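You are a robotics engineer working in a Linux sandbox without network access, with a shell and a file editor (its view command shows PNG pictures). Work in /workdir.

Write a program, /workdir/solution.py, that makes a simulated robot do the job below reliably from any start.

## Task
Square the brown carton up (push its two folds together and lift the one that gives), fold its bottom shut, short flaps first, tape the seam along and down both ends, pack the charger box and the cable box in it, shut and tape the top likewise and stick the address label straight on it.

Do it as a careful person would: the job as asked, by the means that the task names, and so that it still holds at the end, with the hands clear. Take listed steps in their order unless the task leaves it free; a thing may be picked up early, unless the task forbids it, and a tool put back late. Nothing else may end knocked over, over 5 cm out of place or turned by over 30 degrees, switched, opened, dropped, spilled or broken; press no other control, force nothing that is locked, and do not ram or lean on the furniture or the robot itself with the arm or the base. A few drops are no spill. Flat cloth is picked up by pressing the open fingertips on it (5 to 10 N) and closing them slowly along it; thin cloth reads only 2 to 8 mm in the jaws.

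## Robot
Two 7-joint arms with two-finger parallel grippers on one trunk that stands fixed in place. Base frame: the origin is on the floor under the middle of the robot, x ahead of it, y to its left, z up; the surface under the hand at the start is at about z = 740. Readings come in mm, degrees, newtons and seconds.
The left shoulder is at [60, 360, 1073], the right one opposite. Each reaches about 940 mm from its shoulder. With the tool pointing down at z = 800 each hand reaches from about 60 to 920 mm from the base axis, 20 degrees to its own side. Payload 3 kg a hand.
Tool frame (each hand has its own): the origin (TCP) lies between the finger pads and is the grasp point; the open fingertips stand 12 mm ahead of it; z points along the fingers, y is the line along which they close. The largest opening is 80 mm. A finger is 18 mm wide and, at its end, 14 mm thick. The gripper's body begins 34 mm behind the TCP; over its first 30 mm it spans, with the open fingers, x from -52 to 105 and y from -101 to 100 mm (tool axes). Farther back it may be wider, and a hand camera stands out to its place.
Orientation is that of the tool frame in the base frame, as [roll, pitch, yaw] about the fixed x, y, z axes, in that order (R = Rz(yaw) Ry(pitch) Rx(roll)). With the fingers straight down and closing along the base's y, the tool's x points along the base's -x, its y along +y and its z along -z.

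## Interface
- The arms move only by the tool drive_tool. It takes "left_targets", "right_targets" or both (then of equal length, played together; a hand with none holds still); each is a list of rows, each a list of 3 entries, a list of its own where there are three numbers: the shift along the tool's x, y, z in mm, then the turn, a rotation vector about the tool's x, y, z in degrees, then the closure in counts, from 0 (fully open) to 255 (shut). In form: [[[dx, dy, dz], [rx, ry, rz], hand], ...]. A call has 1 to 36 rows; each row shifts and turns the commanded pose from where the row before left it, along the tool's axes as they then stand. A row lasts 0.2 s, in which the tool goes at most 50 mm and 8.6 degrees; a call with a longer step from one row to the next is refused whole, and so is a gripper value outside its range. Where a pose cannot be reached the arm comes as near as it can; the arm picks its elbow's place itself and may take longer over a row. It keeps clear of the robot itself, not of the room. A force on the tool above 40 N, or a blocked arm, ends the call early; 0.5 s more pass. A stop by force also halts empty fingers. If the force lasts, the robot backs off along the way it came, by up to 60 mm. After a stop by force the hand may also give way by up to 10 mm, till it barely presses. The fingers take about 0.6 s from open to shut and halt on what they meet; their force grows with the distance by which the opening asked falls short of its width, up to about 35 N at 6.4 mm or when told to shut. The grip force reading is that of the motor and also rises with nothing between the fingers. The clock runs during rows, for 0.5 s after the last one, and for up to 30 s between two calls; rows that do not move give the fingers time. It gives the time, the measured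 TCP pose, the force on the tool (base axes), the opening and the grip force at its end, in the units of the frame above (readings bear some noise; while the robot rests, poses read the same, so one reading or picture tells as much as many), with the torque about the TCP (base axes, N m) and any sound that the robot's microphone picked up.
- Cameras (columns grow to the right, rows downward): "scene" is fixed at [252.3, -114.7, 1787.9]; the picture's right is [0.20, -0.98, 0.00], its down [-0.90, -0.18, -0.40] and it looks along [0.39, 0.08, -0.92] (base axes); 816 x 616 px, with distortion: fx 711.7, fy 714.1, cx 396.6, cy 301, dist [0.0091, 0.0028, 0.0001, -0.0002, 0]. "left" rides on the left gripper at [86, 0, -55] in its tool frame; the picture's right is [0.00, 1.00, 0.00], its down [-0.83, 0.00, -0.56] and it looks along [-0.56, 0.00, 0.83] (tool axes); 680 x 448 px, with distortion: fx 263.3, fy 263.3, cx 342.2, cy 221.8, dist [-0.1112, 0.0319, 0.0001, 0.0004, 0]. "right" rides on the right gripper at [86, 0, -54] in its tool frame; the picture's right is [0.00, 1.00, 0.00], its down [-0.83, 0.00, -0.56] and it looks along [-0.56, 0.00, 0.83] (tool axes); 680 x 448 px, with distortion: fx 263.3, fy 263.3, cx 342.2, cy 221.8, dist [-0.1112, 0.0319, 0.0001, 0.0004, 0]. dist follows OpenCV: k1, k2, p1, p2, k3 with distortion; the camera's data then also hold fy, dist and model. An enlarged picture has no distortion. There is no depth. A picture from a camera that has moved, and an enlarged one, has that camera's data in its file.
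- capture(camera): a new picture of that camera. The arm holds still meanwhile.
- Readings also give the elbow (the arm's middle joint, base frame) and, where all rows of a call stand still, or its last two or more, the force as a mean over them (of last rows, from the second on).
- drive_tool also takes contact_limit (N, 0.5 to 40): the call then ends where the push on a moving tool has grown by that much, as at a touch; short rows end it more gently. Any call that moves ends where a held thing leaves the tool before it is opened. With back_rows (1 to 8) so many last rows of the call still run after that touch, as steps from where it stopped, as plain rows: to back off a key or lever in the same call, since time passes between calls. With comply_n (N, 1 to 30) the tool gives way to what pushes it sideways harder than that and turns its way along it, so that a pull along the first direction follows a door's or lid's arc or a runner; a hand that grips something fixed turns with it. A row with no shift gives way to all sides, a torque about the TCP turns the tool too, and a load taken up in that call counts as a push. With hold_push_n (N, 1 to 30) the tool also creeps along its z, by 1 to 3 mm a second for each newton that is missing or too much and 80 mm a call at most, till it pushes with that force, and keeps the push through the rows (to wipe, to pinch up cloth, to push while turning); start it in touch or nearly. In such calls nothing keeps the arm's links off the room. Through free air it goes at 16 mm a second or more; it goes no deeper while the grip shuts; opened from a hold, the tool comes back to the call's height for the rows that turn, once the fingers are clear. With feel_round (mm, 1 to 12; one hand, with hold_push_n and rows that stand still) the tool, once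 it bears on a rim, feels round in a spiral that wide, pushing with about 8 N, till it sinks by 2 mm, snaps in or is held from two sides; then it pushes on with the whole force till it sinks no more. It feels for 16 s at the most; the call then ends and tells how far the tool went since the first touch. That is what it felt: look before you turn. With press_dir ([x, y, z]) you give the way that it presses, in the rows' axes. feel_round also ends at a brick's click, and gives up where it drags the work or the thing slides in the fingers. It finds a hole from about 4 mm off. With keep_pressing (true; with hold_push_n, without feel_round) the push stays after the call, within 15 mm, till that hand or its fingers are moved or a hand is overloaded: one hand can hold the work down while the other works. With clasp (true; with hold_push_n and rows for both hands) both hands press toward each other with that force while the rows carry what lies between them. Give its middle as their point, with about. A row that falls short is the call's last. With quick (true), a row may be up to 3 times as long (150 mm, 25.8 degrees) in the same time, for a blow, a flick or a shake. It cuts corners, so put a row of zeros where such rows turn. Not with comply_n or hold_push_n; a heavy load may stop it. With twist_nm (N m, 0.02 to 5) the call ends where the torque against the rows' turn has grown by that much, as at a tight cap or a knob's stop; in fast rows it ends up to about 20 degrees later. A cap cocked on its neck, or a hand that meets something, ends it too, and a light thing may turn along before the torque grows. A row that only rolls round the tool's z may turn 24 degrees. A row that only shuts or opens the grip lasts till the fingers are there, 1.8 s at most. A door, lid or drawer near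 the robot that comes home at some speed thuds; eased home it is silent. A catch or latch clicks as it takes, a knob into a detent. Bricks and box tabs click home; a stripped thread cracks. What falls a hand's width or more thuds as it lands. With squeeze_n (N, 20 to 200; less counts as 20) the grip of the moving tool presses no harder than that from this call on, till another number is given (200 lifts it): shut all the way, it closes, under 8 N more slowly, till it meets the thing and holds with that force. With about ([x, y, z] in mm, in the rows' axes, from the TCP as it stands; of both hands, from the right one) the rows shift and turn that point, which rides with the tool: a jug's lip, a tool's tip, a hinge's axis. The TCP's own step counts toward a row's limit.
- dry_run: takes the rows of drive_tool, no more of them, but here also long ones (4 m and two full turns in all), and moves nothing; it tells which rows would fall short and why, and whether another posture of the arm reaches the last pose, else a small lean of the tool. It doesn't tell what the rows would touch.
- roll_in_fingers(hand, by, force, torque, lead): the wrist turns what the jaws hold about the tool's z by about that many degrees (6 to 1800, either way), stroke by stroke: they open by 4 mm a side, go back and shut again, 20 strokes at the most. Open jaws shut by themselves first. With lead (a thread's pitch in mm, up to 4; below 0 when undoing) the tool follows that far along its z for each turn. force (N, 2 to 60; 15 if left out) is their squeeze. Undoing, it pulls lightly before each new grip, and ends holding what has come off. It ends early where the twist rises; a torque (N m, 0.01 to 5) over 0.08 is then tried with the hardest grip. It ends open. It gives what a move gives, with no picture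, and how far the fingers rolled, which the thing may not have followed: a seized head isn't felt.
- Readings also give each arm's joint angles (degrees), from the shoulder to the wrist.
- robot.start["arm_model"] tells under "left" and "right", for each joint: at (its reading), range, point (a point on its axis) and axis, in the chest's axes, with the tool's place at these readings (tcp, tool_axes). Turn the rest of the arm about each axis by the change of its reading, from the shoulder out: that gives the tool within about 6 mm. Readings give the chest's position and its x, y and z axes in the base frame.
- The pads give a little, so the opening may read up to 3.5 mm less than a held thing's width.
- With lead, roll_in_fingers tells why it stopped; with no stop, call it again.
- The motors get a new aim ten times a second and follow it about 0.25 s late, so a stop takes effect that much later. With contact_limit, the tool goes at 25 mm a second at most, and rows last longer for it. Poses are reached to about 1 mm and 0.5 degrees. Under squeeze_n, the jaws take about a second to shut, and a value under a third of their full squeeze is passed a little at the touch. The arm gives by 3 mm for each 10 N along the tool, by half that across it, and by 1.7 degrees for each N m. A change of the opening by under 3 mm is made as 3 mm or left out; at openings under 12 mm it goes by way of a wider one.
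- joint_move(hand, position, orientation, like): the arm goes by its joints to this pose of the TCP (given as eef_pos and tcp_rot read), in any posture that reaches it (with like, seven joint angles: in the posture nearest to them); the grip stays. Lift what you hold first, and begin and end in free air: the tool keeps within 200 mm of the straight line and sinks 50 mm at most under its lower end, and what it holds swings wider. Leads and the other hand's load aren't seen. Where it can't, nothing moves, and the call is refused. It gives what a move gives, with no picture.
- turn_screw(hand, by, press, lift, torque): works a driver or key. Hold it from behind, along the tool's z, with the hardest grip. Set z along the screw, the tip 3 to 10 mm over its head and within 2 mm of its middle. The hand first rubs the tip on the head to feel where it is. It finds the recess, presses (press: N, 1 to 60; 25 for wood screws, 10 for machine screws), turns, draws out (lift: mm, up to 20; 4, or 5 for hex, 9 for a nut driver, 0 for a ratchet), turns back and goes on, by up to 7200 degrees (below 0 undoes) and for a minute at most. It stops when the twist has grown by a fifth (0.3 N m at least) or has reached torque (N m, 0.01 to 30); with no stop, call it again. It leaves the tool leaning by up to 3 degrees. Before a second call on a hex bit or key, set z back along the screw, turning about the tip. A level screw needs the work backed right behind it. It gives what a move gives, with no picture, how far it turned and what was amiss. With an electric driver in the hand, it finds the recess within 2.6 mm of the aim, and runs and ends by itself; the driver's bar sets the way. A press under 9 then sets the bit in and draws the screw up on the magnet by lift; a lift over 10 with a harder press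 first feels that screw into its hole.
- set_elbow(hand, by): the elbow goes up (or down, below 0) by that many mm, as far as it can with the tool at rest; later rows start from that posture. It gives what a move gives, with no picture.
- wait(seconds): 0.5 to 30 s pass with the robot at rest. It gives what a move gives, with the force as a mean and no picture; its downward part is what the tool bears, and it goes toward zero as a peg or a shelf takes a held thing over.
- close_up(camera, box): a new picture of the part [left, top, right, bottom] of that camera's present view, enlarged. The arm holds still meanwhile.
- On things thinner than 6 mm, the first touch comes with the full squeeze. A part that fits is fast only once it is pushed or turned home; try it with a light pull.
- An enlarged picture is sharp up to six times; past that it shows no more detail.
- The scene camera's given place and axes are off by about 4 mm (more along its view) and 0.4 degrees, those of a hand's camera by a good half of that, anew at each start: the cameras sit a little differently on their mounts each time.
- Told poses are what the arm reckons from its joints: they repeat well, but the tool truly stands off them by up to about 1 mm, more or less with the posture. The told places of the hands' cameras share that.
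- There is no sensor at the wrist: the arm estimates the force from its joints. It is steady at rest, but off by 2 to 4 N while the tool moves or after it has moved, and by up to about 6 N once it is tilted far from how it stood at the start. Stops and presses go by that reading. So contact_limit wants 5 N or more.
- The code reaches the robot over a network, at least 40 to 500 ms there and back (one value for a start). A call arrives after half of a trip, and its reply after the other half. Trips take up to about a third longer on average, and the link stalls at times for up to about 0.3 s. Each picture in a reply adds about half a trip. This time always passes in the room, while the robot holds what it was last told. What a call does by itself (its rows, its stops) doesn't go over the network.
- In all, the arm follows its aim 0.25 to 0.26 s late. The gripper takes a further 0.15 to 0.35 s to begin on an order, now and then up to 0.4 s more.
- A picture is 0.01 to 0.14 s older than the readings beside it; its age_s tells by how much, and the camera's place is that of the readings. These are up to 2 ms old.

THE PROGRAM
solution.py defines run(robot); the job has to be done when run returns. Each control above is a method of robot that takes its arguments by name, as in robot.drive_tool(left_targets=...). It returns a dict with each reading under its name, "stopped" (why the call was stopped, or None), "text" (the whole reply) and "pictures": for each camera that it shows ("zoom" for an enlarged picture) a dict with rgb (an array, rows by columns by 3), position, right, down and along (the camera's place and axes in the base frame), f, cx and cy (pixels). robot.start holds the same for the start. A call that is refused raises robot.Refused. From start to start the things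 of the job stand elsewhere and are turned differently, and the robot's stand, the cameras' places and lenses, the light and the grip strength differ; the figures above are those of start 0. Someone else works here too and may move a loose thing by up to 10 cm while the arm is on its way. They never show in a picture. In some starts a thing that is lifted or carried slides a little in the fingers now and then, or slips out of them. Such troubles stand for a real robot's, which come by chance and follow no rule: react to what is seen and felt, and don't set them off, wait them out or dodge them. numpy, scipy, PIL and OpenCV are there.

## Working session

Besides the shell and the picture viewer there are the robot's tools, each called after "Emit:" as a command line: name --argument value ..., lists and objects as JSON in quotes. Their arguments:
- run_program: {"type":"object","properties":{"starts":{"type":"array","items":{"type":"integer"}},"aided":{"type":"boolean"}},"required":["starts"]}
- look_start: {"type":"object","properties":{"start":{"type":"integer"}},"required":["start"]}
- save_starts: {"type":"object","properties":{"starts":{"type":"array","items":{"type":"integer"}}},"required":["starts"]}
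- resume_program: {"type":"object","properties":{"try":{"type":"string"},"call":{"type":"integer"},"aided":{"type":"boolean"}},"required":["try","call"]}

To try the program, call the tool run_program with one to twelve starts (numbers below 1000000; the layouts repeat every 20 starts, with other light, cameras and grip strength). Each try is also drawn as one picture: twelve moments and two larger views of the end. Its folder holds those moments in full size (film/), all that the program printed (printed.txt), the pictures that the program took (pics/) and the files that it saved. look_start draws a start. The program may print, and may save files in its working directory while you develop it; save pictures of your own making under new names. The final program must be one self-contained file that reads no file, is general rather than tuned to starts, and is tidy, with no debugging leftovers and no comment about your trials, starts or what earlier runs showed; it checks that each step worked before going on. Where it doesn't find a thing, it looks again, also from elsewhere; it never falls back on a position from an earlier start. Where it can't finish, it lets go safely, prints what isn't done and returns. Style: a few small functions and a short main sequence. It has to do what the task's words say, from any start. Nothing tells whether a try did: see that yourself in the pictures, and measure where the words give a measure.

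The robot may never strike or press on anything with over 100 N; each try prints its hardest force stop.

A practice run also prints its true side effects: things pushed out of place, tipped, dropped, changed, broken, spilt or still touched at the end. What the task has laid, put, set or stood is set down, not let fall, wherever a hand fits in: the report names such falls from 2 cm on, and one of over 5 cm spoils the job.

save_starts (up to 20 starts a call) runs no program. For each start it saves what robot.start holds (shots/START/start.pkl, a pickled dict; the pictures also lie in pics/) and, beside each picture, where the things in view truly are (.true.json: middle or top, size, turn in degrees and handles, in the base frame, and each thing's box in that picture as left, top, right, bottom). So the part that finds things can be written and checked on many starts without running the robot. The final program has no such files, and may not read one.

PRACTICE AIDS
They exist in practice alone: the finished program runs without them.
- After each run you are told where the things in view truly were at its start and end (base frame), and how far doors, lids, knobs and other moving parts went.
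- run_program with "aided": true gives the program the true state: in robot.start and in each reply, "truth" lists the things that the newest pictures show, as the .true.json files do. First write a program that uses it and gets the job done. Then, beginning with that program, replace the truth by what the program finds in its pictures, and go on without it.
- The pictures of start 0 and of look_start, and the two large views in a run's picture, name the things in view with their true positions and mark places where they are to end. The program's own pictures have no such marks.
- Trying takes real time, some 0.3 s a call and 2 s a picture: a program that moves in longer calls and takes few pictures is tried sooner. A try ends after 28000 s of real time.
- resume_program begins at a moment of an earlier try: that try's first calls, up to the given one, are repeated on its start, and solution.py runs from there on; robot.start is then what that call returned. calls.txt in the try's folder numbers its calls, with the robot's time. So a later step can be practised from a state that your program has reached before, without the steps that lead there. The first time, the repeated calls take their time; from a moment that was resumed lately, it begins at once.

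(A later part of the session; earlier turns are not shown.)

```bash
cd /workdir/dev; sed -n 1,345p p/3_steps.py
```

```text
# ---------------------------------------------------------------- the two small boxes

def pick_box(arms, hand, name, box, offset, pitch, depth):
    """Takes a box `depth` under its top and `offset` along it, and lifts it. The camera is on its u side."""
    _, width, height = box_size(name, box)
    grasp = tool_pose(box.at(offset, 0, height - depth), box.u * sin(pitch) - Z * cos(pitch), box.u)
    arms.fly(gap=min(80, width + 24), **{hand: shifted(grasp, 100 * Z)})
    if arms.lower(hand, grasp, 50) > 2:
        raise Hitch(f'the fingers do not get round the {name} box')
    confirm(arms, [hand], name, box)
    arms.jaws(hand, 0)
    arms.put_back[hand] = lambda: set_box_down(arms, hand, grasp)
    if abs(arms.opening(hand) - width) > 6:
        raise Hitch(f'the {name} box is not in the jaws')
    arms.move(step=25, **{hand: shifted(grasp, 90 * Z)})
    return grasp


def set_box_down(arms, hand, pose, above=90.0):
    arms.fly(**{hand: shifted(pose, above * Z)})
    if arms.lower(hand, pose, 30) > 25:
        raise Hitch('something is in the way of the box')
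    arms.jaws(hand, arms.opening(hand) + 17)
    arms.move(step=30, **{hand: shifted(pose, above * Z)})


def lay_box_flat(arms, hand, name, box, spot):
    """Takes a box that stands on end, stands it aslant and lets it pivot in the jaws till it lies at the spot."""
    thickness, _, length = box_size(name, box)
    pick_box(arms, hand, name, box.facing(180), 0, -30, 16)
    edge = spot.at(length / 2)
    first, *path = [tool_pose(edge + spin(spot.v, -angle) @ (thickness / 2 * spot.u + (length - 16) * Z), -Z, spot.u)
                    for angle in range(30, 91, 4)]
    arms.fly(**{hand: shifted(first, 80 * Z)})
    arms.lower(hand, first)
    arms.move(rest=1, **{hand: path})
    arms.jaws(hand, 80)
    arms.move(step=30, **{hand: shifted(path[-1], 110 * Z)})


def grasp_room(box, offset, label):
    """How far the hand's body and camera would stay from the label feeder at this grasp."""
    points = [box.at(offset + side, across) for side in (-19, 19) for across in (-101, -60, 60, 101)]
    points += [box.at(offset + 107), box.at(offset - 52)]
    local = np.array([[(p - label.at(14)) @ label.u, (p - label.at(14)) @ label.v] for p in points])
    return (np.abs(local) - [72, 60]).max(axis=1).min()


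def park_box(arms, seen):
    """Moves a box that is still in the way to the left, to the spot that the other one leaves free."""
    choices = [(name, other, spot) for name, other in itertools.permutations(BOXES) for spot in PARKING
               if not any(seen[name].facing(180).is_at(place, 15, 15) for place in PARKING)]
    if not choices:
        return
    name, _, spot = max(choices, key=lambda choice: seen[choice[1]].distance(choice[2]))
    hand = 'left' if reach('left', seen[name].at()) < 780 else 'right'
    if hand == 'right':
        arms.fly(left=(HOME['left'] + 260 * Y, DOWN))
    box = seen[name] = locate(arms, hand, name, seen[name])
    grasps = [(box.turned(flip), offset) for flip in (0, 180) for offset in (0, -15, 15, -30, 30)]
    box, offset = max(grasps, key=lambda grasp: min(grasp_room(*grasp, seen['label']), 25)
                      - abs(grasp[1]) / 10 - 12 * grasp[0].u[0])
    if box.shape == ON_END:
        lay_box_flat(arms, hand, name, box, spot)
    else:
        grasp = pick_box(arms, hand, name, box, offset, 0, 6)
        set_box_down(arms, hand, tool_pose(spot.at(offset, 0, grasp[0][2] - TABLE), -Z, spot.u))
    arms.home('right')
    seen[name] = locate(arms, 'left', name, spot)
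    if not seen[name].facing(180).is_at(spot, 15, 15):
        raise Hitch(f'the {name} box is not where it was set down')
    arms.home('left')


def pack_box(arms, seen, name, on=None):
    """Lays a box crosswise in the carton, on its floor or on the other box.

    The hand's body stays above the rim, so a box that has to go deeper is held by one
    end, slanting, and is let go when its other end is down.
    """
    floor = TOP_UP - SHORT_HINGE + CARD / 2 + (box_size(on, seen[on])[2] if on else 0)
    carton = seen['carton'] = locate(arms, 'left', 'open', seen['carton'], TOP_UP)
    if snap(arms, 'left').has_inside(name, seen[name], carton, floor):
        return
    box = seen[name] = locate(arms, 'left', name, seen[name]).facing(180)
    if box.shape == ON_END:
        spot = max(PARKING, key=seen['cable'].distance) if name == 'charger' else min(PARKING, key=box.distance)
        lay_box_flat(arms, 'left', name, box, spot)
        box = seen[name] = locate(arms, 'left', name, spot).facing(180)
    length, _, height = box_size(name, box)
    level = max(floor + height + 2, TOP_UP + SHORT_HINGE - 33)
    lever = length / 2 + 22 if on else length - 10
    slant = next(a for a in range(60) if lever * sin(a) + (height + 2) * cos(a) >= level - floor - 0.01)
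    grasp = pick_box(arms, 'left', name, box, length / 2 - lever, slant + 6, -1)
    arms.move(left=shifted(grasp, 240 * Z))
    set_box_down(arms, 'left', tool_pose(carton.at(0, -10, level), carton.v * sin(6) - Z * cos(6), carton.v), 200)
    if not snap(arms, 'left').has_inside(name, box, carton, floor):
        raise Hitch(f'the {name} box is not in the carton')


# ---------------------------------------------------------------- squaring and turning the carton

def bear_down(arms, hand, force, free=0.0):
    """Lowers a hand in small steps till it presses with about that force, and tells by how much."""
    depth = 0.0
    while arms.lift(hand) - free < force - 3:
        step = min(4, 0.28 * (force + free - arms.lift(hand)))
        depth += step
        if depth > 28:
            raise Hitch('there is nothing to press on')
        arms.move(rest=2, **{hand: shifted(arms.aim[hand], -step * Z)})
    return depth


def close_in(arms, pairs, kind, carton, middle=0.0):
    """Brings both hands up to the carton by feel, and looks whether it is still there."""
    arms.both(pairs, step=10, contact_limit=12)
    confirm(arms, HANDS, kind, carton, middle)


def slide_path(place, goal, point, camera):
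    """The poses of a hand that holds a thing from above, shifts it to the goal and turns it there.

    The hand's camera points `camera` degrees off the thing's long way, or the opposite way.
    """
    turn = np.clip(wrap(goal.yaw - place.yaw), -90, 90)
    halfway = place.yaw + turn / 2
    camera = 255 + wrap(halfway + camera - 255, 180) - halfway
    places = [place] + [Place(goal.x, goal.y, place.yaw + part) for part in np.linspace(0, turn, 2 + int(abs(turn) / 8))]
    return [tool_pose(spot.at(*point), -Z, heading(spot.yaw + camera)) for spot in places]


def drag(arms, carton, goal, top=7.0, camera=90):
    """Slides the carton over the table under the right hand's open fingertips."""
    start, *path = slide_path(carton, goal, (0, 0, top + 12), camera)
    arms.fly(right=shifted(start, 110 * Z), gap=80)
    arms.move(right=shifted(start, 45 * Z), step=30, rest=1)
    free = arms.lift('right')
    arms.move(right=[shifted(start, height * Z) for height in (25, 12, 5, 0)], rest=1)
    depth = bear_down(arms, 'right', 14, free)
    arms.move(right=[shifted(pose, -depth * Z) for pose in path], step=15, turn=4, rest=1)
    arms.move(right=shifted(path[-1], 110 * Z))


def bring(arms, seen, name, kind, goal, slide):
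    """Slides the flat carton or the tape gun till it lies at the goal."""
    for _ in range(7):
        place = seen[name] = locate(arms, 'right', kind, seen[name])
        if place.is_at(goal, 15, 6) and place.shape != ON_EDGE:
            return place
        slide(arms, place, goal)
        seen[name] = goal
    raise Hitch(f'the {name} does not follow the fingers')


def check_cameras(arms, seen):
    flat = bring(arms, seen, 'carton', 'flat', FLAT_STATION, drag)
    arms.home('right')
    calibrate(arms, 'left', flat)
    arms.home('left')
    calibrate(arms, 'right', flat)


def square_up(arms, seen):
    """Pushes the two folds together and lifts the right one, far past square, so that it stays."""
    tube = seen['carton'].shape and locate(arms, 'right', 'tube', seen['carton'])
    if not tube or tube.shape[0] < 10:
        seen['carton'] = seen['carton'].shaped()
        flat = bring(arms, seen, 'carton', 'flat', FLAT_STATION, drag)
        tube = Place(*flat.at(-70)[:2], flat.yaw, 2)
    seen['carton'] = tube
    u, edge, first = tube.u, (-9, 0, 12), tube.shape[0]

    def opened(angle, off=0.0, up=0.0):
        """The right hand follows its fold; the left leans back from the rising wall and then gives way."""
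        tilt = np.interp(angle, [25, 45], [2, 30])
        push = np.interp(angle, [8, 25, 45, 78, 100, 112], [11, 3, 4, 2, -38, -170]) - off
        rise = np.interp(angle, [20, 35, 82, 95, 112], [1.6, 3, 3, 40, 100]) + 18 * sin(tilt)
        left = tool_pose(tube.at(push - HALF_LENGTH, 0, rise + up), u * sin(tilt) - Z * cos(tilt), -u, edge)
        push = np.interp(angle, [8, 25, 45, 65, 80, 100, 125], [11, 6, 4, 3.5, 5, 5, 2]) - off
        return left, shifted(on_fold(angle, push), up * Z)

    def on_fold(angle, push):
        hinge = tube.at(HALF_LENGTH, 0, CARD + np.interp(angle, [2, 12], [0.8, 0]))
        return tool_pose(hinge + (2 * HALF_WIDTH - push) * (u * cos(angle) + Z * sin(angle)), -Z, u, edge)

    left, right = opened(first, 23, 120)
    arms.fly(left=left, right=right, gap=50)
    close_in(arms, [opened(first, 23)], 'tube', tube)
    arms.both([opened(first)], step=3, rest=1)
    angles = np.interp(np.arange(1, 41), [0, 8, 16, 24, 32, 40], [2, 16, 45, 80, 110, 133])
    for part in np.split(angles, [24]):
        arms.both([opened(max(angle, first)) for angle in part])
    arms.robot.wait(seconds=8)
    arms.move(right=[on_fold(angle, np.interp(angle, [90, 120], [-4, 0])) for angle in np.linspace(130, 78, 14)])
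    arms.both([(shifted(arms.aim['left'], 160 * Z), shifted(arms.aim['right'], 70 * u + 110 * Z))])
    arms.home('left')
    tube = seen['carton'] = locate(arms, 'right', 'tube', tube)
    if abs(tube.shape[0] - 90) > 15:
        raise Hitch('the carton does not stay square')


def tip_over(arms, seen, after, start, end, axis, half, outline, rolls, leans, skew=0.0):
    """Clasps the carton between the fingertips of both hands and turns it about `axis`, to stand at `after`.

    The clasp goes from `start` to above `end`. `outline` holds the carton's corners as seen
    from the clasp; `rolls` and `leans` are the hands' first and last roll and lean.
    """
    def clasp(point, part, gap):
        turn = spin(axis, part * (rolls[1] - rolls[0]))
        lean = np.interp(part, [0, 1], leans)
        turn = turn @ spin(np.cross(axis, Z), skew)
        camera = turn @ spin(axis, rolls[0]) @ Z
        return [tool_pose(point + side * axis * (half + gap + 9 * abs(sin(lean))),
                          -side * turn @ axis * cos(lean) - camera * sin(lean), camera, (0, 0, 12))
                for side in (1, -1)]

    def carried(part, lift):
        point = start + (end - start) * part
        point[2] = TABLE + lift - min((spin(axis, part * (rolls[1] - rolls[0])) @ c)[2] for c in outline)
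        return point

    left, right = clasp(start + 130 * Z, 0, 60)
    arms.fly(left=left, right=right, gap=50)
    close_in(arms, [clasp(start, 0, 40), clasp(start, 0, 12)], 'tube' if seen['carton'].shape else 'shut',
             seen['carton'], BOTTOM_UP)
    arms.both([clasp(start, 0, -6)], step=4, rest=1)
    turning = [clasp(carried(part, 8), part, -6) for part in np.linspace(0, 1, 1 + (rolls[1] - rolls[0]) // 5)]
    arms.both(turning[:-7])
    seen['carton'] = after  # from here on it would land that way up
    arms.both(turning[-7:])
    arms.both([clasp(carried(1, -1), 1, -6)], step=4, rest=1)
    arms.both([clasp(carried(1, -1), 1, 12)], step=6)
    arms.both([clasp(carried(1, 50), 1, 30), clasp(carried(1, 170), 1, 80)])
    arms.home()


def stand_bottom_up(arms, seen):
    if len(seen['carton'].shape) == 1:
        tube = seen['carton'] = locate(arms, 'right', 'tube', seen['carton'])
        skew = 90 - tube.shape[0]
        grip = tube.at(97 * sin(skew) / cos(skew), -15, 100)
        outline = [tube.v * (along + 15) + Z * (up - 100) for along in (-122, 122) for up in (0, 143)]
        middle = FLAP_STATION.at() + CLEAR_OF_FEEDER
        middle += tube.u * ((grip - middle) @ tube.u)
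        tip_over(arms, seen, Place(*middle[:2], tube.yaw + 180, 0, 0), grip, middle + 28 * tube.v,
                 -tube.u, HALF_LENGTH + CARD, outline, (-30, 60), (15, 5), skew)
    seen['carton'] = locate(arms, 'left', 'open', seen['carton'], BOTTOM_UP)


def turn_over(arms, seen):
    if not seen['carton'].shape:
        carton = slide_carton(arms, seen, BOTTOM_UP, TAPE_STATION)
        outline = [carton.u * along + Z * (up - 105) for along in (-103, 103) for up in (0, BOTTOM_UP + TOP_UP)]
        middle = carton.at() + CLEAR_OF_FEEDER
        tip_over(arms, seen, Place(*middle[:2], carton.yaw, 0, 0), carton.at(up=105), middle,
                 carton.v, HALF_WIDTH + CARD, outline, (-180, 0), (-15, 15))
    seen['carton'] = locate(arms, 'left', 'open', seen['carton'], TOP_UP)


# ---------------------------------------------------------------- flaps

def on_flap(hinge, out, angle, radius, off=0.0):
    """A point `off` outside a flap's inner face; the flap's angle is 0 upright and 90 shut."""
    return hinge + radius * (Z * cos(angle) - out * sin(angle)) + off * (out * cos(angle) + Z * sin(angle))


def fingertip(point, out, tilt, edge):
    """The pose of a hand that leans outward by `tilt`, with an edge of its fingertips on `point`."""
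    return tool_pose(point, -out * sin(tilt) - Z * cos(tilt), out * cos(tilt) - Z * sin(tilt), (edge, 0, 12))


def hinges(carton, middle, long):
    """For the left hand and the right: the middle of its flap's hinge, and the way out from there."""
    out, half, up = (carton.v, HALF_WIDTH, LONG_HINGE) if long else (carton.u, HALF_LENGTH, SHORT_HINGE)
    return [(carton.at(up=middle + up) + side * half * out, side * out) for side in (1, -1)]


def spread_flaps(arms, seen, middle, long):
    """Bends two opposite flaps outward, so that they stay out of the way."""
    carton = seen['carton'] = locate(arms, 'left', 'open', seen['carton'], middle)
    far = -95 if long else -60

    def pair(angle, radius, tilt, off):
        return [fingertip(on_flap(hinge, out, angle, radius, off), out, tilt, 9)
                for hinge, out in hinges(carton, middle, long)]

    left, right = pair(0, 150, 35, 40)
    arms.fly(left=left, right=right, gap=0)
    close_in(arms, [pair(0, 100, 35, -15), pair(0, 50, 35, -22)], 'open', carton, middle)
    arms.both([pair(angle, 50, np.interp(angle, [-90, -20], [5, 35]), np.interp(angle, [-30, 0], [0, -15]))
               for angle in np.linspace(0, far, 9)[1:]] + [pair(far + 35, 60, 5, -5), pair(-30, 170, 5, 0)])
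    arms.home()
    expected = carton.shaped(far / 2, 0) if long else carton.shaped(carton.shape[0], far / 2)
    carton = seen['carton'] = locate(arms, 'left', 'open', expected, middle)
    if carton.shape[0 if long else 1] > far / 4:
        raise Hitch('the flaps do not stay open')


def fold_short_flaps(arms, seen, middle):
    """Folds the short flaps in, far past shut, so that they stay shut."""
    carton = seen['carton'] = locate(arms, 'left', 'open', seen['carton'], middle)
    first = min(carton.shape[1], 0) - 12

    def pair(angle, lift=0.0):
        def point(hinge, out):
            if angle < 0:
                return on_flap(hinge, out, angle, FLAP, CARD) - 20 * Z
            return on_flap(hinge, out, angle, np.interp(angle, [80, 100], [50, 32]), CARD)
        return [fingertip(point(hinge, out) + lift * Z, out, np.interp(angle, [90, 140], [10, 0]),
                          np.interp(angle, [75, 85], [-9, 9])) for hinge, out in hinges(carton, middle, False)]

    left, right = pair(first, 90)
    arms.fly(left=left, right=right, gap=0)
    close_in(arms, [pair(first)], 'open', carton, middle)
    arms.both([pair(angle) for angle in np.r_[np.arange(first + 9, 165, 9.3), 168]], rest=13)
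    arms.both([pair(150), pair(120), pair(90, 5), pair(30, 90)])
    arms.home()
    seen['carton'] = locate(arms, 'left', 'open', carton.shaped(carton.shape[0], 90), middle)
    if seen['carton'].shape[1] < 30:
        raise Hitch('the short flaps do not stay shut')


def swing(arms, seen, middle, goal):
    """Pinches a spread long flap with the right hand and slides the carton round to `goal`."""
    carton = seen['carton'] = locate(arms, 'left', 'open', seen['carton'], middle)
    arms.home('left')
    hinge, out = hinges(carton, middle, True)[1]
    point = on_flap(hinge, out, carton.shape[0], 54, CARD / 2)
    up = on_flap(0, out, carton.shape[0], 1)
    grasp = tool_pose(point, -up, -carton.u)
    arms.fly(right=tool_pose(point + 120 * Z, -Z, -carton.u), gap=50)
    arms.move(right=[shifted(grasp, 30 * up + 8 * Z), grasp], step=10, contact_limit=12)
    confirm(arms, ['right'], 'open', carton, middle)
    arms.jaws('right', 0)
    if not 1 < arms.opening('right') < 7:
        raise Hitch('the flap is not in the jaws')
    turn = wrap(goal.yaw - carton.yaw)
    arms.move(rest=1, right=[(carton.at(up=1) + (goal.at() - carton.at()) * part
                              + spin(Z, turn * part) @ (point - carton.at()), spin(Z, turn * part) @ grasp[1])
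                             for part in np.linspace(0, 1, 14)[1:]])
    arms.jaws('right', 50)
    point, axes = arms.aim['right']
```

```bash
cd /workdir/dev; sed -n 345,660p p/3_steps.py
```

```text
    point, axes = arms.aim['right']
    arms.move(right=(point - 30 * axes[:, 2] + 8 * Z, axes))
    arms.fly(right=tool_pose(point + 120 * Z, -Z, axes[:, 0]))
    arms.home('right')
    seen['carton'] = locate(arms, 'left', 'open', Place(goal.x, goal.y, goal.yaw, *carton.shape), middle)
    if not seen['carton'].is_at(goal, 22, 8):
        raise Hitch('the carton did not follow the hand')


def on_top(carton, middle, along, across, up, side=1):
    """The pose of a fingertip on the shut flaps, the hand leaning far out to its side."""
    return fingertip(carton.at(along, across, middle + TOP_UP + up), side * carton.v, 55, 9)


def fold_long_flaps(arms, seen, middle):
    """Shuts the long flaps and leaves the left hand pressing on the seam."""
    carton = seen['carton']
    first = min(carton.shape[0], 20) - 12

    def pair(angle, gap=0.0, lift=0.0):
        poses = []
        for (hinge, out), last in zip(hinges(carton, middle, True), (48, 34)):
            hinge = hinge + HOLD * carton.u
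            point = (on_flap(hinge, out, angle, FLAP, CARD) - 20 * Z if angle < 0 else
                     on_flap(hinge, out, angle, np.interp(angle, [0, 40, 90], [51, 49, last]), CARD))
            poses.append(fingertip(point + gap * out + lift * Z, out, np.interp(angle, [0, 80], [0, 55]),
                                   np.interp(angle, [40, 65], [-9, 9])))
        return poses

    left, right = pair(first, 15, 100)
    arms.fly(left=left, right=right, gap=0)
    close_in(arms, [pair(first, 15)], 'open', carton, middle)
    seen['carton'] = carton.shaped(50, 90)
    arms.both([pair(angle) for angle in np.linspace(first, 92, 16)])
    arms.move(left=[on_top(carton, middle, HOLD, across, up) for across, up in ((22, 2), (-6, 2), (-6, -7))],
              right=on_top(carton, middle, HOLD, -36, -3, -1), step=8, rest=1)
    arms.move(right=[on_top(carton, middle, HOLD, -50, 20, -1), on_top(carton, middle, HOLD, -140, 130, -1)])
    bear_down(arms, 'left', 21)
    arms.home('right')


# ---------------------------------------------------------------- tape

def gun_grasp(gun, up=0.0):
    return tool_pose(gun.at(*GUN_GRIP) + up * Z, -Z, -gun.u)


def gun_rising(angle):
    """The hand's pose as the gun stands up on its nose: held level, it would sag in the jaws."""
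    nose, turn = GUN_STATION.at(*GUN_NOSE), spin(heading(GUN_STATION.yaw + 25), angle)
    point, axes = gun_grasp(GUN_STATION, 2)
    return nose + turn @ (point - nose), turn @ axes


def grip_gun(arms, gun, grasp, squeeze, width=22):
    arms.fly(right=shifted(grasp, 150 * Z), gap=min(width + 48, 80))
    if arms.lower('right', grasp, 60) > 2:
        raise Hitch('the fingers do not get round the tape gun')
    if gun.shape != ON_EDGE:
        confirm(arms, ['right'], 'gun', gun)
    arms.jaws('right', 0, squeeze_n=squeeze)
    arms.put_back['right'] = lambda: None
    if abs(arms.opening('right') - width) > 4 + width / 20:
        arms.jaws('right', 80)
        raise Hitch('the tape gun is not in the jaws')


def take_gun(arms, seen):
    """Grips the lying gun. Where it lay is kept as its "gun rest" for as long as it is away from there."""
    gun = seen['gun'] = locate(arms, 'right', 'gun', seen['gun'])
    if gun.tipped():
        raise Hitch('the tape gun does not lie the right way up')
    grip_gun(arms, gun, gun_grasp(gun), 30)
    if handle_angle(arms) < -30:
        arms.jaws('right', 70)
        raise Hitch('the end of the handle is not under the camera')
    seen.setdefault('gun rest', gun)
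    arms.put_back['right'] = lambda: lower_gun(arms, seen)
    return gun


def raise_gun(arms, seen):
    """Takes the gun, stands it up and tells how far it has sagged in the jaws, in degrees."""
    gun = take_gun(arms, seen)
    level = handle_angle(arms)
    arms.move(right=[gun_grasp(gun, 2), gun_grasp(GUN_STATION, 2)], step=20, turn=5)
    seen['gun'] = GUN_STATION
    arms.move(right=[gun_rising(angle) for angle in range(5, 71, 5)] + [shifted(gun_rising(70), 35 * Z)], step=25)
    return handle_angle(arms) - level


def lower_gun(arms, seen):
    arms.move(right=shifted(gun_rising(70), 45 * Z), step=35, turn=6)
    arms.move(right=[shifted(gun_rising(70), 25 * Z), shifted(gun_rising(66), 8 * Z)]
              + [gun_rising(angle) for angle in range(60, -1, -5)], step=25)
    return_gun(arms, seen)


def return_gun(arms, seen):
    """Slides the held gun back to where it lay."""
    rest = seen['gun rest']
    arms.move(right=[gun_grasp(rest, 2), gun_grasp(rest)], step=20, turn=5)
    arms.jaws('right', 70)
    arms.move(right=gun_grasp(rest, 150))
    confirm(arms, ['right'], 'gun', rest)
    seen['gun'] = seen.pop('gun rest')
    arms.home('right')


def slide_gun(arms, gun, goal):
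    """Slides the gun by its handle, or by its roll where it stands on edge or the handle is too far off."""
    if gun.shape == ON_EDGE:
        return tip_gun(arms, gun, goal)
    if gun.at(-90)[0] > 690:
        return drag(arms, Place(*gun.at(38)[:2], 0), goal, 56, 0)
    start, *path = slide_path(gun, goal, (-90, GUN_GRIP[1] * (-1 if gun.tipped() else 1), GUN_GRIP[2]), 0)
    grip_gun(arms, gun, start, 30)
    arms.move(right=[shifted(pose, 2 * Z) for pose in path], step=20, turn=5)
    arms.jaws('right', 70)
    arms.move(right=shifted(path[-1], 150 * Z))


def tip_gun(arms, gun, goal):
    """Takes a gun that stands on edge by its roll, slides it to the goal and tips it on to its side."""
    grasp = tool_pose(gun.at(-15, 0, 95), -Z, gun.facing(180).u)
    grip_gun(arms, gun, grasp, 30, 53)
    point, axes = shifted(grasp, goal.at() - gun.at() + 25 * gun.v)
    edge = goal.at()
    arms.move(right=[shifted(grasp, 2 * Z), (point + 2 * Z, axes)], step=20)
    arms.move(right=[(edge + spin(gun.u, angle) @ (point - edge), spin(gun.u, angle) @ axes)
                     for angle in range(0, 56, 5)])
    arms.jaws('right', 80)
    point, axes = arms.aim['right']
    arms.move(right=[(point - 35 * axes[:, 2], axes), (point - 50 * axes[:, 2] + 120 * Z, axes)], step=15)
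    arms.home('right')


def flip_gun(arms, gun):
    """Lifts the upside-down gun lightly by the end of its handle, so that it swings nose down, and lays it over."""
    length = 278.0
    nose = gun.at(length - 128, -GUN_GRIP[1], 0)

    def swung(angle, pull, lean, way):
        """The hand's pose when the gun stands on its nose at that angle, with the camera toward the nose or away."""
        point = nose + gun.u * (pull - length * cos(angle)) + Z * (length * sin(angle) + GUN_GRIP[2] * cos(angle))
        return tool_pose(point, gun.u * sin(lean) - Z * cos(lean), way * gun.u)

    grip_gun(arms, gun, swung(0, 0, 0, 1), 20)
    arms.move(right=[swung(angle, -angle / 2, 0, 1) for angle in range(5, 76, 5)], step=25)
    arms.move(right=shifted(swung(90, -100, 0, 1), 30 * Z), step=20)
    arms.fly(right=shifted(swung(90, -60, 0, -1), 30 * Z))
    arms.move(right=shifted(swung(90, -60, 50, -1), 30 * Z), turn=5)
    arms.move(right=[swung(angle, np.interp(angle, [0, 60, 85], [-30, 10, -10]), angle * 50 / 85, -1)
                     for angle in range(85, -1, -5)], step=20, rest=1)
    arms.jaws('right', 70)
    arms.move(right=shifted(arms.aim['right'], 150 * Z))


def recover_gun(arms, seen, middle):
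    """Gets a gun that has slipped out of the hand back to where it lay, the right way up."""
    gun = look(arms, 'right', 'gun', Place(620, -280, 0), farther=200)
    if not gun or gun.distance(seen['carton']) < 290:
        slide_carton(arms, seen, middle, SIDING)
        arms.home('left')
    seen['gun'] = gun or GUN_STATION
    gun = bring(arms, seen, 'gun', 'gun', GUN_STATION, slide_gun)
    if gun.tipped():
        flip_gun(arms, gun)
    take_gun(arms, seen)
    return_gun(arms, seen)


def slide_carton(arms, seen, middle, goal):
    """Drags the carton by its shut or half shut flaps, unless it stands at the goal already."""
    for _ in range(4):
        kind = 'open' if seen['carton'].shape else 'shut'
        carton = seen['carton'] = locate(arms, 'left', kind, seen['carton'], middle)
        if carton.is_at(goal, 27, 10):
            return carton
        if carton.shape and carton.shape[0] < 0:
            swing(arms, seen, middle, goal)
            continue
        arms.home('left')
        drag(arms, carton, goal, middle + TOP_UP, 0)
        arms.home('right')
        seen['carton'] = goal.shaped(*carton.shape)
    raise Hitch('the carton does not follow the fingers')


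def roller_pose(carton, top, along, down, face, tilt, gap=0.0, wind=0.0):
    """The hand's pose that sets the gun's roller `gap` off the carton.

    `face` is the angle of the surface's normal: 0 on the far wall, 90 on top, 180 on the
    near wall. `tilt` is the angle from the way of travel along the top up to the gun's handle.
    Turning the hand on by `wind` pries the jaws apart, which presses the roller on like a spring.
    """
    normal = carton.u * cos(face) + Z * sin(face)
    roller = carton.at(along, 0, top - down) + normal * (ROLLER_RADIUS + gap)
    point, axes = tool_pose(roller, carton.v, Z * sin(tilt) - carton.u * cos(tilt), ROLLER)
    return point, spin(carton.v, wind) @ axes


def lay_tape(arms, carton, middle, sag):
    """Rolls one strip up the far wall, along the seam and down the near wall, and cuts it."""
    top, end = middle + TOP_UP - 0.5, HALF_LENGTH + CARD
    far, upright, near, wind, low = 114, 92, 33, 11, top - 45
    track = Place(*carton.at(0, ROLLER[0] * sin(sag))[:2], carton.yaw)

    def roll(*poses, step=10, aside=itertools.repeat(0)):
        arms.move(right=[shifted(roller_pose(track, top, *pose), -off * track.v) for pose, off in zip(poses, aside)],
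                  step=step, turn=6, rest=2)

    def hold(*spots):
        arms.move(left=[on_top(carton, middle, *spot) for spot in spots], step=15, rest=1)
        bear_down(arms, 'left', 23)

    arms.heard = ''
    roll((30, low, 0, 40), (30, low, 0, far), (end, 48, 0, far, 18), (end, 48, 0, far, 18),
         step=40, aside=(330, 300, 140, 0))
    more = np.interp(arms.reply['right_grip_force'], [22, 32], [7, 2])  # weak jaws are a softer spring
    roll((end, 48, 0, far, -2), (end, 48, 0, far, -2, wind + more), (end, 14, 0, far, -2, wind + more), step=6)
    if 'rip' not in arms.heard:
        raise Hitch('the tape does not stick')
    roll((end, 14, 0, far, 0), (end, 10, 0, far, 6), (end, 0, 45, 108, 14), (end - 12, 0, 90, upright, 16))
    free = arms.lift('right')
    roll((end - 12, 0, 90, upright, 4), step=4)
    gap = 4 - bear_down(arms, 'right', 13, free)
    roll((HOLD + 103, 0, 90, upright, gap))
    hold((HOLD, -6, 15), (HOLD, 50, 15), (-10, 52, 12), (-10, 52, -7))
    roll((8 - end, 0, 90, upright, gap))
    roll(*[(8 - end, 0, 90, tilt, gap + 2) for tilt in np.linspace(upright, near, 11)])
    hold((-10, 52, 12), (40, -4, 12), (40, -4, -7))
    roll((-end, 0, 100, near, 4), (-end, 0, 135, near, 10), (-end, 28, 180, near, 8))
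    roll((-end, 28, 180, near, -2), (-end, 28, 180, near, -2, -wind), (-end, 57, 180, near, -2, -wind), step=6)
    roll((-end, 57, 180, 55, -2, -wind), (-end, 57, 180, 55, 0))
    roll((-end, 57, 180, 55, 20), (-end, 15, 180, 82, 26), (30, low, 0, 70), step=40, aside=(0, 125, 300))
    arms.move(left=[on_top(carton, middle, 40, -4, 25), on_top(carton, middle, 40, 160, 150)])


def shut_and_tape(arms, seen, middle):
    """Shuts the long flaps and tapes them while the left hand holds them down, then looks at the tape."""
    if 'gun rest' in seen:
        recover_gun(arms, seen, middle)
    carton = slide_carton(arms, seen, middle, TAPE_STATION)
    if carton.shape:
        fold_long_flaps(arms, seen, middle)
        sag = raise_gun(arms, seen)
        if abs(sag) > 9:
            raise Hitch('the tape gun has slipped in the jaws')
        bear_down(arms, 'left', 21)
        lay_tape(arms, carton, middle, max(sag, 0))
        seen['carton'] = carton.shaped()
        lower_gun(arms, seen)
        carton = seen['carton'] = locate(arms, 'left', 'shut', seen['carton'], middle)
    if tape_gaps(arms, carton, middle):
        seen['carton'] = carton.shaped(90, 90)
        raise Hitch('the tape does not cover the seam and both ends')
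    arms.home('left')


# ---------------------------------------------------------------- label

def pick_label(arms, seen):
    """Pinches the end that stands out from the feeder, bending it up about its crease."""
    label = seen['label'] = locate(arms, 'left', 'label', seen['label'])
    fingers = label.u * cos(50) - Z * sin(50)
    crease = label.at(LABEL_TAB - LABEL_LENGTH / 2, 0, FEEDER_HEIGHT + 1)
    grasp = tool_pose(crease - 32 * fingers, fingers, label.v)
    back = shifted(grasp, -25 * label.u)
    arms.fly(left=shifted(back, 130 * Z), gap=80)
    arms.move(left=shifted(back, 30 * Z))
    arms.move(left=[back, grasp], step=10, contact_limit=12)
    confirm(arms, ['left'], 'label', label)
    arms.jaws('left', 0)
    arms.move(left=[shifted(grasp, 25 * Z - 15 * label.u), shifted(grasp, 170 * Z - 50 * label.u)], step=15)


def stick_label(arms, seen):
    """Lays the label along the seam while the right hand holds the carton, and presses it down."""
    carton, top = slide_carton(arms, seen, TOP_UP, LABEL_STATION), 2 * TOP_UP
    arms.home('left')
    arms.fly(right=on_top(carton, TOP_UP, 70, -70, 90, -1), gap=0)
    arms.move(right=[on_top(carton, TOP_UP, 70, -55, up, -1) for up in (15, 5)], step=10, contact_limit=12)
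    arms.move(right=on_top(carton, TOP_UP, 70, -55, -4, -1))
    arms.fly(left=view_pose('left', carton.at(0, 150, top), 400))
    confirm(arms, HANDS, 'shut', carton, TOP_UP)
    pick_label(arms, seen)

    def lay(along, up, slope):
        fingers = carton.u * cos(slope) - Z * sin(slope)
        return tool_pose(carton.at(along - LABEL_LENGTH / 2, ASIDE, top + up) - 32 * fingers, fingers, carton.v)

    arms.fly(left=lay(66, 130, 42), step=30)
    arms.move(left=lay(66, 70, 42), step=20, rest=2)
    arms.move(left=[lay(64, 55, 44), lay(48, 30, 55), lay(38, 0, 62)], step=5, rest=2)
    arms.jaws('left', 14)
    arms.move(left=[lay(14, 3, 62), lay(0, 3, 62)], step=4)
    arms.move(left=lay(0, 60, 62))
    arms.move(right=[on_top(carton, TOP_UP, 70, -60, 25, -1), on_top(carton, TOP_UP, 70, -170, 150, -1)])

    def press(along, up):
        return tool_pose(carton.at(along, ASIDE, top + up), -Z, -carton.u, (0, 0, 12))

    arms.fly(left=press(45, 40), gap=36)
    arms.move(left=[press(along, up) for along in (45, 22, 0, -22, -45) for up in (10, 1, -3.5, -3.5, 10)], step=12)
    arms.move(left=press(-45, 150))
    arms.home('right')


def check_label(arms, seen):
    carton = seen['carton'] = locate(arms, 'left', 'shut', seen['carton'], TOP_UP)
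    label = locate(arms, 'left', 'label', carton, 2 * TOP_UP - FEEDER_HEIGHT)
    arms.home('left')
    if label.distance(carton) > 45 or abs(wrap(label.yaw - carton.yaw, 180)) > 8:
        raise Hitch('the label does not lie straight on the carton')
```

```bash
cd /workdir/dev; cat p/4_main.py; cat p/5_dev.py; cat build.sh res.sh lg.sh ed.py
```

```text
# ---------------------------------------------------------------- the job

def attempt(arms, step, *details):
    """Does a step and tells whether it worked; after a hitch the hands draw back and it starts over."""
    for _ in range(6):
        try:
            step(arms, *details)
            return True
        except (Hitch, arms.robot.Refused) as hitch:
            print(f'{step.__name__}: {hitch}')
            arms.withdraw()
    return False


JOB = [
    ('finding the things', survey),
    ('moving one box out of the way', park_box),
    ('moving the other box out of the way', park_box),
    ('setting up the cameras', check_cameras),
    ('squaring the carton', square_up),
    ('standing it bottom up', stand_bottom_up),
    ('opening the long bottom flaps', spread_flaps, BOTTOM_UP, True),
    ('folding the short bottom flaps', fold_short_flaps, BOTTOM_UP),
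    ('turning it for the tape', swing, BOTTOM_UP, TAPE_STATION),
    ('shutting and taping the bottom', shut_and_tape, BOTTOM_UP),
    ('turning the carton over', turn_over),
    ('opening the long top flaps', spread_flaps, TOP_UP, True),
    ('turning it for packing', swing, TOP_UP, FLAP_STATION),
    ('opening the short top flaps', spread_flaps, TOP_UP, False),
    ('packing the charger box', pack_box, 'charger'),
    ('packing the cable box', pack_box, 'cable', 'charger'),
    ('folding the short top flaps', fold_short_flaps, TOP_UP),
    ('turning it for the tape again', swing, TOP_UP, TAPE_STATION),
    ('shutting and taping the top', shut_and_tape, TOP_UP),
    ('sticking the label on', stick_label),
    ('checking the label', check_label)]


def run(robot):
    arms, seen = Arms(robot), {}
    for number, (_, step, *details) in enumerate(JOB):
        if not attempt(arms, step, seen, *details):
            print('Not done: ' + ', '.join(name for name, *_ in JOB[number:]) + '.')
            return
    print('The carton is packed, taped and labelled.')


# ---- DEV
import pickle, sys, traceback
LOG = open('log.txt', 'w')
def log(*a): print(*a, file=LOG, flush=True)
def num(arms): return arms.robot._n - 1 + BASE
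TRUTH = {}
def track(arms, r):
    for t in r.get('truth') or []:
        if isinstance(t, dict) and t.get('name') in ('charger box', 'cable box', 'red tape gun', 'address label', 'brown carton') and 'centre' in t:
            p = np.array(t['centre']); old = TRUTH.get(t['name'])
            if old is None or np.linalg.norm(p - old[0]) > (3 if 'carton' in t['name'] else 12) or abs(wrap(t.get('yaw', 0) - old[1])) > (2 if 'carton' in t['name'] else 8):
                log('   truth', t['name'], p.round().tolist(), t.get('yaw'), {k: v for k, v in t.items() if k in ('tilt',)} or ''); TRUTH[t['name']] = p, t.get('yaw', 0)
def snap(arms, hand, close=False):
    r = arms.robot.capture(camera=hand); picture = r['pictures'][hand]; track(arms, r)
    arms.shot = dict(pic=picture, offset=arms.pose(hand)[1] @ arms.camera_offset[hand], truth=r.get('truth'), tone=arms.table_tone[hand] if close else None)
    if not close: pickle.dump(arms.shot, open(f'look_{num(arms):03d}.pkl', 'wb'))
    view = View(picture, arms.shot['offset'], arms.shot['tone']); arms.table_tone[hand] = view.tone; view.shot = arms.shot
    return view
def confirm(arms, hands, kind, place, middle=0.0):
    views = [snap(arms, hand, close=True) for hand in hands]
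    nearby = [place.moved(far * heading(way)) for far in (30, 60, 90) for way in range(0, 360, 30)]
    here, *elsewhere = (sum(view.support(kind, spot, middle) for view in views) for spot in [place] + nearby)
    who = [f.name for f in traceback.extract_stack() if f.name not in ('close_in', 'confirm', 'grip_gun')][-1]
    pickle.dump(dict(shots=[v.shot for v in views], kind=kind, place=(place.x, place.y, place.yaw, *place.shape), middle=middle, who=who), open(f'conf_{num(arms):03d}.pkl', 'wb'))
    log(f'?{num(arms)} confirm {who} {kind} {here} {max(elsewhere)} ratio {here / max(1, *elsewhere):.2f}')
    if kind != 'label' and here <= (0.9 if KINDS[kind][0] == 'card' else 0.7) * max(0, *elsewhere):
        raise Hitch(f'the "{kind}" thing is no longer where it was')
LIMIT = 0.7
def _match(self, kind, place, middle=0.0):
    drawn = self.draw(place, outline(kind, place, middle)) > 127
    return max(((drawn & (blob > 0)).sum() / (drawn | (blob > 0)).sum() for blob in self.blobs(KINDS[kind][0])), default=0)
def look(arms, hand, kind, guess, middle=0.0, farther=0.0, side=0):
    _, up, distance, slant = KINDS[kind]
    with suppress(OutOfReach):
        arms.fly(**{hand: view_pose(hand, guess.at(up=up + middle), distance + farther, slant, side)})
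    v = snap(arms, hand); p = v.find(kind, guess, middle) or (v.gun_on_edge() if kind == 'gun' else None); n = num(arms)
    pickle.dump(dict(arms.shot, kind=kind, shape=guess.shape, yaw=guess.yaw, middle=middle, found=p and (p.x, p.y, p.yaw, *p.shape)), open(f'look_{n:03d}.pkl', 'wb'))
    log(f"@{n} t{arms.reply['clock']:.0f} {hand[0]} {kind}", 'NONE' if not p else ','.join(f'{a:.0f}' for a in (p.x, p.y, wrap(p.yaw), *p.shape)) + f' iou {_match(v, kind, p, middle):.2f}')
    return p
def logged(f, name):
    def g(*a, **k):
        r = f(*a, **k); log(' ', name, *[x for x in a if isinstance(x, str)], '->', np.round(r, 2) if isinstance(r, float) else r); return r
    return g
View.has_inside = logged(View.has_inside, 'inside')
tape_gaps, raise_gun, bear_down, Arms.lower = logged(tape_gaps, 'gaps'), logged(raise_gun, 'sag'), logged(bear_down, 'bear'), logged(Arms.lower, 'lower')
_cal = calibrate
def calibrate(arms, hand, flat):
    _cal(arms, hand, flat); log('  cal', hand, arms.camera_offset[hand].round(1))
_withdraw = Arms.withdraw
def withdraw(self):
    e = sys.exc_info()[1]
    log('HITCH', [f'{s.name}:{s.lineno}' for s in traceback.extract_tb(e.__traceback__)][1:4] if e else '', e); _withdraw(self)
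Arms.withdraw = withdraw
_drive = Arms.drive
def drive(self, rows, order):
    try:
        return _drive(self, rows, order)
    finally:
        f = [s for s in traceback.extract_stack() if s.name not in ('drive', 'move', 'both', 'fly', 'jaws', 'home', 'roll', 'g', 'lower', 'hold', 'close_in')][-1]
        r = self.reply
        print(f"#{num(self)} t{r['clock']:.0f} {f.name}:{f.lineno}", *[f"{h[0].upper()}{np.round(r[h + '_eef_pos']).astype(int).tolist()} F{np.round(r[h + '_force']).astype(int).tolist()} T{np.round(r[h + '_torque'], 1).tolist()} o{r[h + '_opening']:.1f} g{r[h + '_grip_force']:.0f} q{np.round(r[h + '_joint angles']).astype(int).tolist()}".replace(', ', ',') for h in (HANDS if f.name == 'lay_tape' else rows)],
              *[l for l in r['text'].split('\n') if l.startswith(('heard', 'stopped')) or 'short by' in l], file=LOG, flush=True)
        track(self, r)
Arms.drive = drive
BASE, STATE, STOP = 0, None, 99
def run(robot):
    arms, first, seen = Arms(robot), 0, {}
    if STATE:
        import base64
        first, seen, aim, arms.gap, arms.camera_offset, extra = pickle.loads(base64.b64decode(STATE))
        seen = {k: Place(*v) for k, v in seen.items()}; arms.aim.update(aim)
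        arms.table_tone = extra.get('tone') or {h: snap(arms, h).tone for h in HANDS}
        if extra.get('withdraw'): _withdraw(arms)
    track(arms, robot.start)
    for i, (name, step, *details) in list(enumerate(JOB))[first:STOP + 1]:
        pickle.dump((i, {k: (p.x, p.y, p.yaw, *p.shape) for k, p in seen.items()}, arms.aim, arms.gap, arms.camera_offset, {'tone': arms.table_tone}), open(f'state_{num(arms):03d}.pkl', 'wb'))
        log(f'== {i} {name} @{num(arms)}')
        if i == STOP: break
        if not attempt(arms, step, seen, *details):
            log('GAVE UP', name); print('GAVE UP', name); return
    log('DONE'); print('DONE')
#!/bin/bash
# build.sh [main file] [dev file]
cd /workdir/dev/p
cat 5_dev.py 6_peek.py > 7_all.py
cat 1_base.py 2_see.py 3_steps.py ${1:-4_main.py} ${2-7_all.py} > /workdir/solution.py
python -m py_compile /workdir/solution.py && wc -l /workdir/solution.py
#!/bin/bash
# res.sh TRYNUMBER CALL [STOP]
/workdir/dev/build.sh
f=$(ls /workdir/runs/$1*/state_$(printf %03d $2).pkl)
echo "BASE, STOP, STATE = $2, ${3:-99}, '$(base64 -w0 $f)'" >> /workdir/solution.py
#!/bin/bash
sed -E 's/ T\[[^]]*\]//g; s/ o[0-9.]+ g[0-9]+//g; s/ q\[[^]]*\]//g' "$@"
B,T,S,M,V=['/workdir/dev/p/'+f for f in ('1_base.py','2_truth.py','3_steps.py','4_main.py','2_see.py')]
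def sub(f,a,b,n=1):
    s=open(f).read(); assert a in s,(f,a); assert n==0 or s.count(a)==1,('many',a); open(f,'w').write(s.replace(a,b))
def func(f,name,new):
    import re
    s=open(f).read(); m=re.search(r'^def '+name+r'\(.*?(?=^\S|\Z)',s.replace('def '+name+'(','def '+name+'(',1),re.S|re.M) if 0 else None
    i=s.index('\ndef '+name+'(')+1; j=i+1
    while True:
        j=s.find('\n',j)+1
        if j==0 or j>=len(s): j=len(s); break
        if s[j] not in ' \n': break
    open(f,'w').write(s[:i]+(new.strip('\n')+'\n\n\n' if new.strip() else '')+s[j:])
```

```bash
cd /workdir/runs/065_start215; ls | grep -v pkl; ls film | head -20; awk '/== 19/,0' log.txt | cut -c1-210 | head -60
```

```text
calls.txt
film
film.png
log.txt
pics
printed.txt
solution.py
00_0s.png
01_39s.png
02_79s.png
03_119s.png
04_180s.png
05_256s.png
06_400s.png
07_557s.png
08_729s.png
09_858s.png
10_1011s.png
11_1142s.png
== 19 sticking the label on @372
#373 t875 look:1324 L[475,-30,1157] F[0,1,1] T[-0.0,0.1,-0.0] o0.0 g26 q[16,2,28,104,-1,74,44]
@374 t875 l shut 520,-30,-7 iou 0.94
#375 t878 slide_carton:1108 L[430,330,1120] F[2,-1,0] T[0.1,0.3,-0.1] o0.0 g25 q[3,-34,1,144,1,70,4]
#376 t881 drag:719 R[519,-31,969] F[-1,-2,3] T[0.1,-0.0,-0.1] o80.0 g0 q[-77,-29,108,120,34,56,20]
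#377 t882 drag:720 R[519,-31,904] F[0,-1,1] T[0.1,-0.1,-0.1] o80.0 g0 q[-84,-35,117,122,42,50,15]
#378 t884 drag:722 R[519,-31,859] F[1,0,2] T[0.0,0.1,-0.0] o80.0 g0 q[-88,-39,122,121,47,46,12]
#379 t886 bear_down:694 R[519,-31,857] F[-2,0,8] T[-0.0,0.1,-0.0] o80.0 g0 q[-88,-39,123,121,48,46,12]
#380 t887 bear_down:694 R[519,-31,857] F[-3,-1,12] T[-0.0,0.1,-0.0] o80.0 g0 q[-88,-39,123,121,48,46,12]
#381 t888 bear_down:694 R[519,-31,857] F[-4,-2,14] T[-0.0,0.1,-0.0] o80.0 g0 q[-88,-39,123,121,48,46,12]
  bear right -> 6.72
#382 t891 drag:724 R[491,-131,857] F[-1,-1,12] T[0.1,0.1,-0.3] o79.7 g0 q[-85,-29,117,137,46,38,-3]
#383 t892 drag:725 R[490,-131,968] F[0,0,0] T[0.0,0.0,-0.1] o80.0 g0 q[-58,-23,85,136,30,50,6]
#384 t894 slide_carton:1110 R[429,-381,1119] F[-1,-1,1] T[0.2,-0.1,-0.0] o80.0 g0 q[-44,-42,34,143,23,74,-24]
#385 t898 look:1324 L[430,-130,1154] F[2,1,1] T[-0.2,0.2,-0.2] o0.0 g26 q[21,10,36,96,-9,75,58]
@386 t898 l shut 492,-129,-1 iou 0.94
#387 t901 stick_label:1206 L[430,330,1120] F[2,1,2] T[-0.1,0.2,-0.2] o0.0 g26 q[3,-34,2,144,1,70,4]
#388 t905 stick_label:1207 R[560,-207,951] F[0,0,1] T[-0.2,-0.1,-0.1] o0.0 g24 q[-24,10,27,133,66,57,-134]
#389 t909 stick_label:1208 R[560,-192,866] F[-1,-1,2] T[-0.3,-0.0,-0.2] o0.0 g24 q[-23,24,30,131,68,48,-142]
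#390 t910 stick_label:1209 R[560,-192,859] F[1,-1,9] T[-0.2,0.2,0.0] o0.0 g24 q[-23,25,30,131,69,47,-143]
#391 t912 stick_label:1210 L[451,20,1170] F[2,-1,1] T[0.1,0.3,-0.2] o0.0 g26 q[13,-9,26,113,4,75,38]
?393 confirm stick_label shut 149243 139806 ratio 1.07
#394 t916 look:1324 L[731,155,986] F[1,-2,0] T[0.1,0.3,-0.1] o0.0 g26 q[5,28,15,96,-13,50,25]
@395 t916 l label 747,158,16 iou 0.99
#396 t920 pick_label:1195 L[684,140,971] F[0,2,0] T[-0.1,0.1,-0.3] o79.4 g0 q[14,18,6,117,-68,25,4]
#397 t921 pick_label:1196 L[684,139,872] F[-1,-1,0] T[0.1,-0.1,-0.1] o79.4 g0 q[18,30,1,113,-84,22,22]
#398 t924 pick_label:1197 L[708,147,840] F[-3,1,1] T[-0.2,-0.2,-0.2] o79.4 g0 q[16,36,2,107,-87,22,23]
?399 confirm pick_label label 16492 10966 ratio 1.50
#400 t928 pick_label:1199 L[709,147,841] F[2,2,2] T[-0.2,-0.0,-0.2] o0.3 g33 q[16,36,2,107,-87,22,23]
#401 t931 pick_label:1200 L[660,133,1011] F[0,2,2] T[-0.1,0.1,-0.2] o0.3 g33 q[13,11,9,121,-63,28,0]
#402 t934 stick_label:1218 L[477,-108,998] F[-2,0,-1] T[-0.0,-0.1,-0.1] o0.3 g33 q[33,12,22,122,-78,41,22]
#403 t935 stick_label:1219 L[477,-107,939] F[1,1,2] T[-0.1,0.1,-0.2] o0.3 g33 q[34,19,20,121,-86,41,30]
#404 t939 stick_label:1220 L[459,-107,875] F[2,-2,3] T[0.1,0.1,-0.0] o0.3 g33 q[28,26,24,120,-67,33,13]
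#405 t942 stick_label:1221 L[459,-107,875] F[-1,-1,1] T[0.1,0.0,0.0] o14.4 g0 q[28,26,24,120,-66,33,12]
#406 t944 stick_label:1222 L[420,-106,879] F[0,0,0] T[0.1,0.1,-0.2] o14.4 g0 q[29,22,25,124,-66,34,16]
#407 t946 stick_label:1223 L[420,-105,935] F[0,0,-1] T[-0.1,0.0,-0.3] o14.4 g0 q[27,15,29,126,-56,36,7]
#408 t947 stick_label:1224 R[557,-307,1011] F[1,-2,1] T[-0.0,0.1,-0.1] o0.0 g24 q[-33,4,23,131,57,71,-131]
#409 t950 stick_label:1229 L[538,-109,899] F[2,0,0] T[-0.1,0.4,-0.0] o36.2 g0 q[24,34,23,99,-16,50,53]
#410 t958 stick_label:1230 L[447,-106,870] F[2,1,1] T[-0.1,0.3,-0.3] o36.2 g0 q[26,28,24,115,-17,41,60]
#411 t960 stick_label:1231 L[447,-106,1010] F[0,-1,-1] T[0.1,0.1,-0.2] o36.2 g0 q[24,15,29,110,-8,57,54]
#412 t964 stick_label:1232 R[429,-382,1119] F[1,-1,0] T[0.1,0.2,-0.0] o0.0 g24 q[-46,-42,35,143,24,75,-25]
== 20 checking the label @412
#413 t966 look:1324 L[431,-130,1156] F[0,1,0] T[-0.1,0.2,-0.2] o36.2 g0 q[26,10,30,96,-8,74,58]
@414 t966 l shut NONE
#415 t967 look:1324 L[419,-129,1186] F[2,1,2] T[-0.1,0.2,-0.2] o36.2 g0 q[26,8,30,93,-7,78,58] left hand out of reach, approached as far as the arm can: row 2 (row 2: the arm would meet the other arm; short by 
@416 t967 l shut NONE
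#417 t971 look:1324 L[453,-23,1285] F[2,-1,0] T[0.1,0.2,-0.3] o36.2 g0 q[18,-2,25,90,2,89,-27]
@418 t971 l shut NONE
#419 t974 look:1324 L[390,300,1289] F[2,0,1] T[-0.2,0.2,-0.2] o36.2 g0 q[-3,-38,9,121,5,96,4]
@420 t974 l shut NONE
#421 t977 look:1324 L[594,299,1287] F[1,0,1] T[-0.0,0.4,-0.2] o36.2 g0 q[-5,-4,11,92,0,90,6]
@422 t977 l shut NONE
#423 t981 look:1324 L[480,0,1288] F[1,0,1] T[0.1,0.3,-0.2] o36.2 g0 q[12,1,30,86,-1,93,41]
@424 t981 l shut NONE
HITCH ['check_label:1236', 'locate:522'] nothing of the kind "shut" is to be seen
#426 t984 back_off:269 L[481,1,1298] F[0,0,0] T[0.0,0.0,-0.3] o36.2 g0 q[12,1,30,84,-1,94,41]
#427 t987 withdraw:262 L[430,330,1121] F[2,0,1] T[0.1,0.2,-0.1] o36.2 g0 q[-1,-34,5,144,3,70,2]
#428 t989 back_off:267 R[429,-382,1119] F[1,0,2] T[0.1,0.1,-0.0] o19.8 g0 q[-46,-42,35,143,24,75,-25]
#429 t990 back_off:269 R[429,-381,1130] F[1,0,2] T[0.1,0.1,-0.2] o19.8 g0 q[-46,-42,34,142,23,76,-25]
#430 t992 withdraw:262 R[429,-382,1119] F[2,0,2] T[0.1,0.2,0.0] o19.8 g0 q[-46,-42,35,143,24,75,-25]
```

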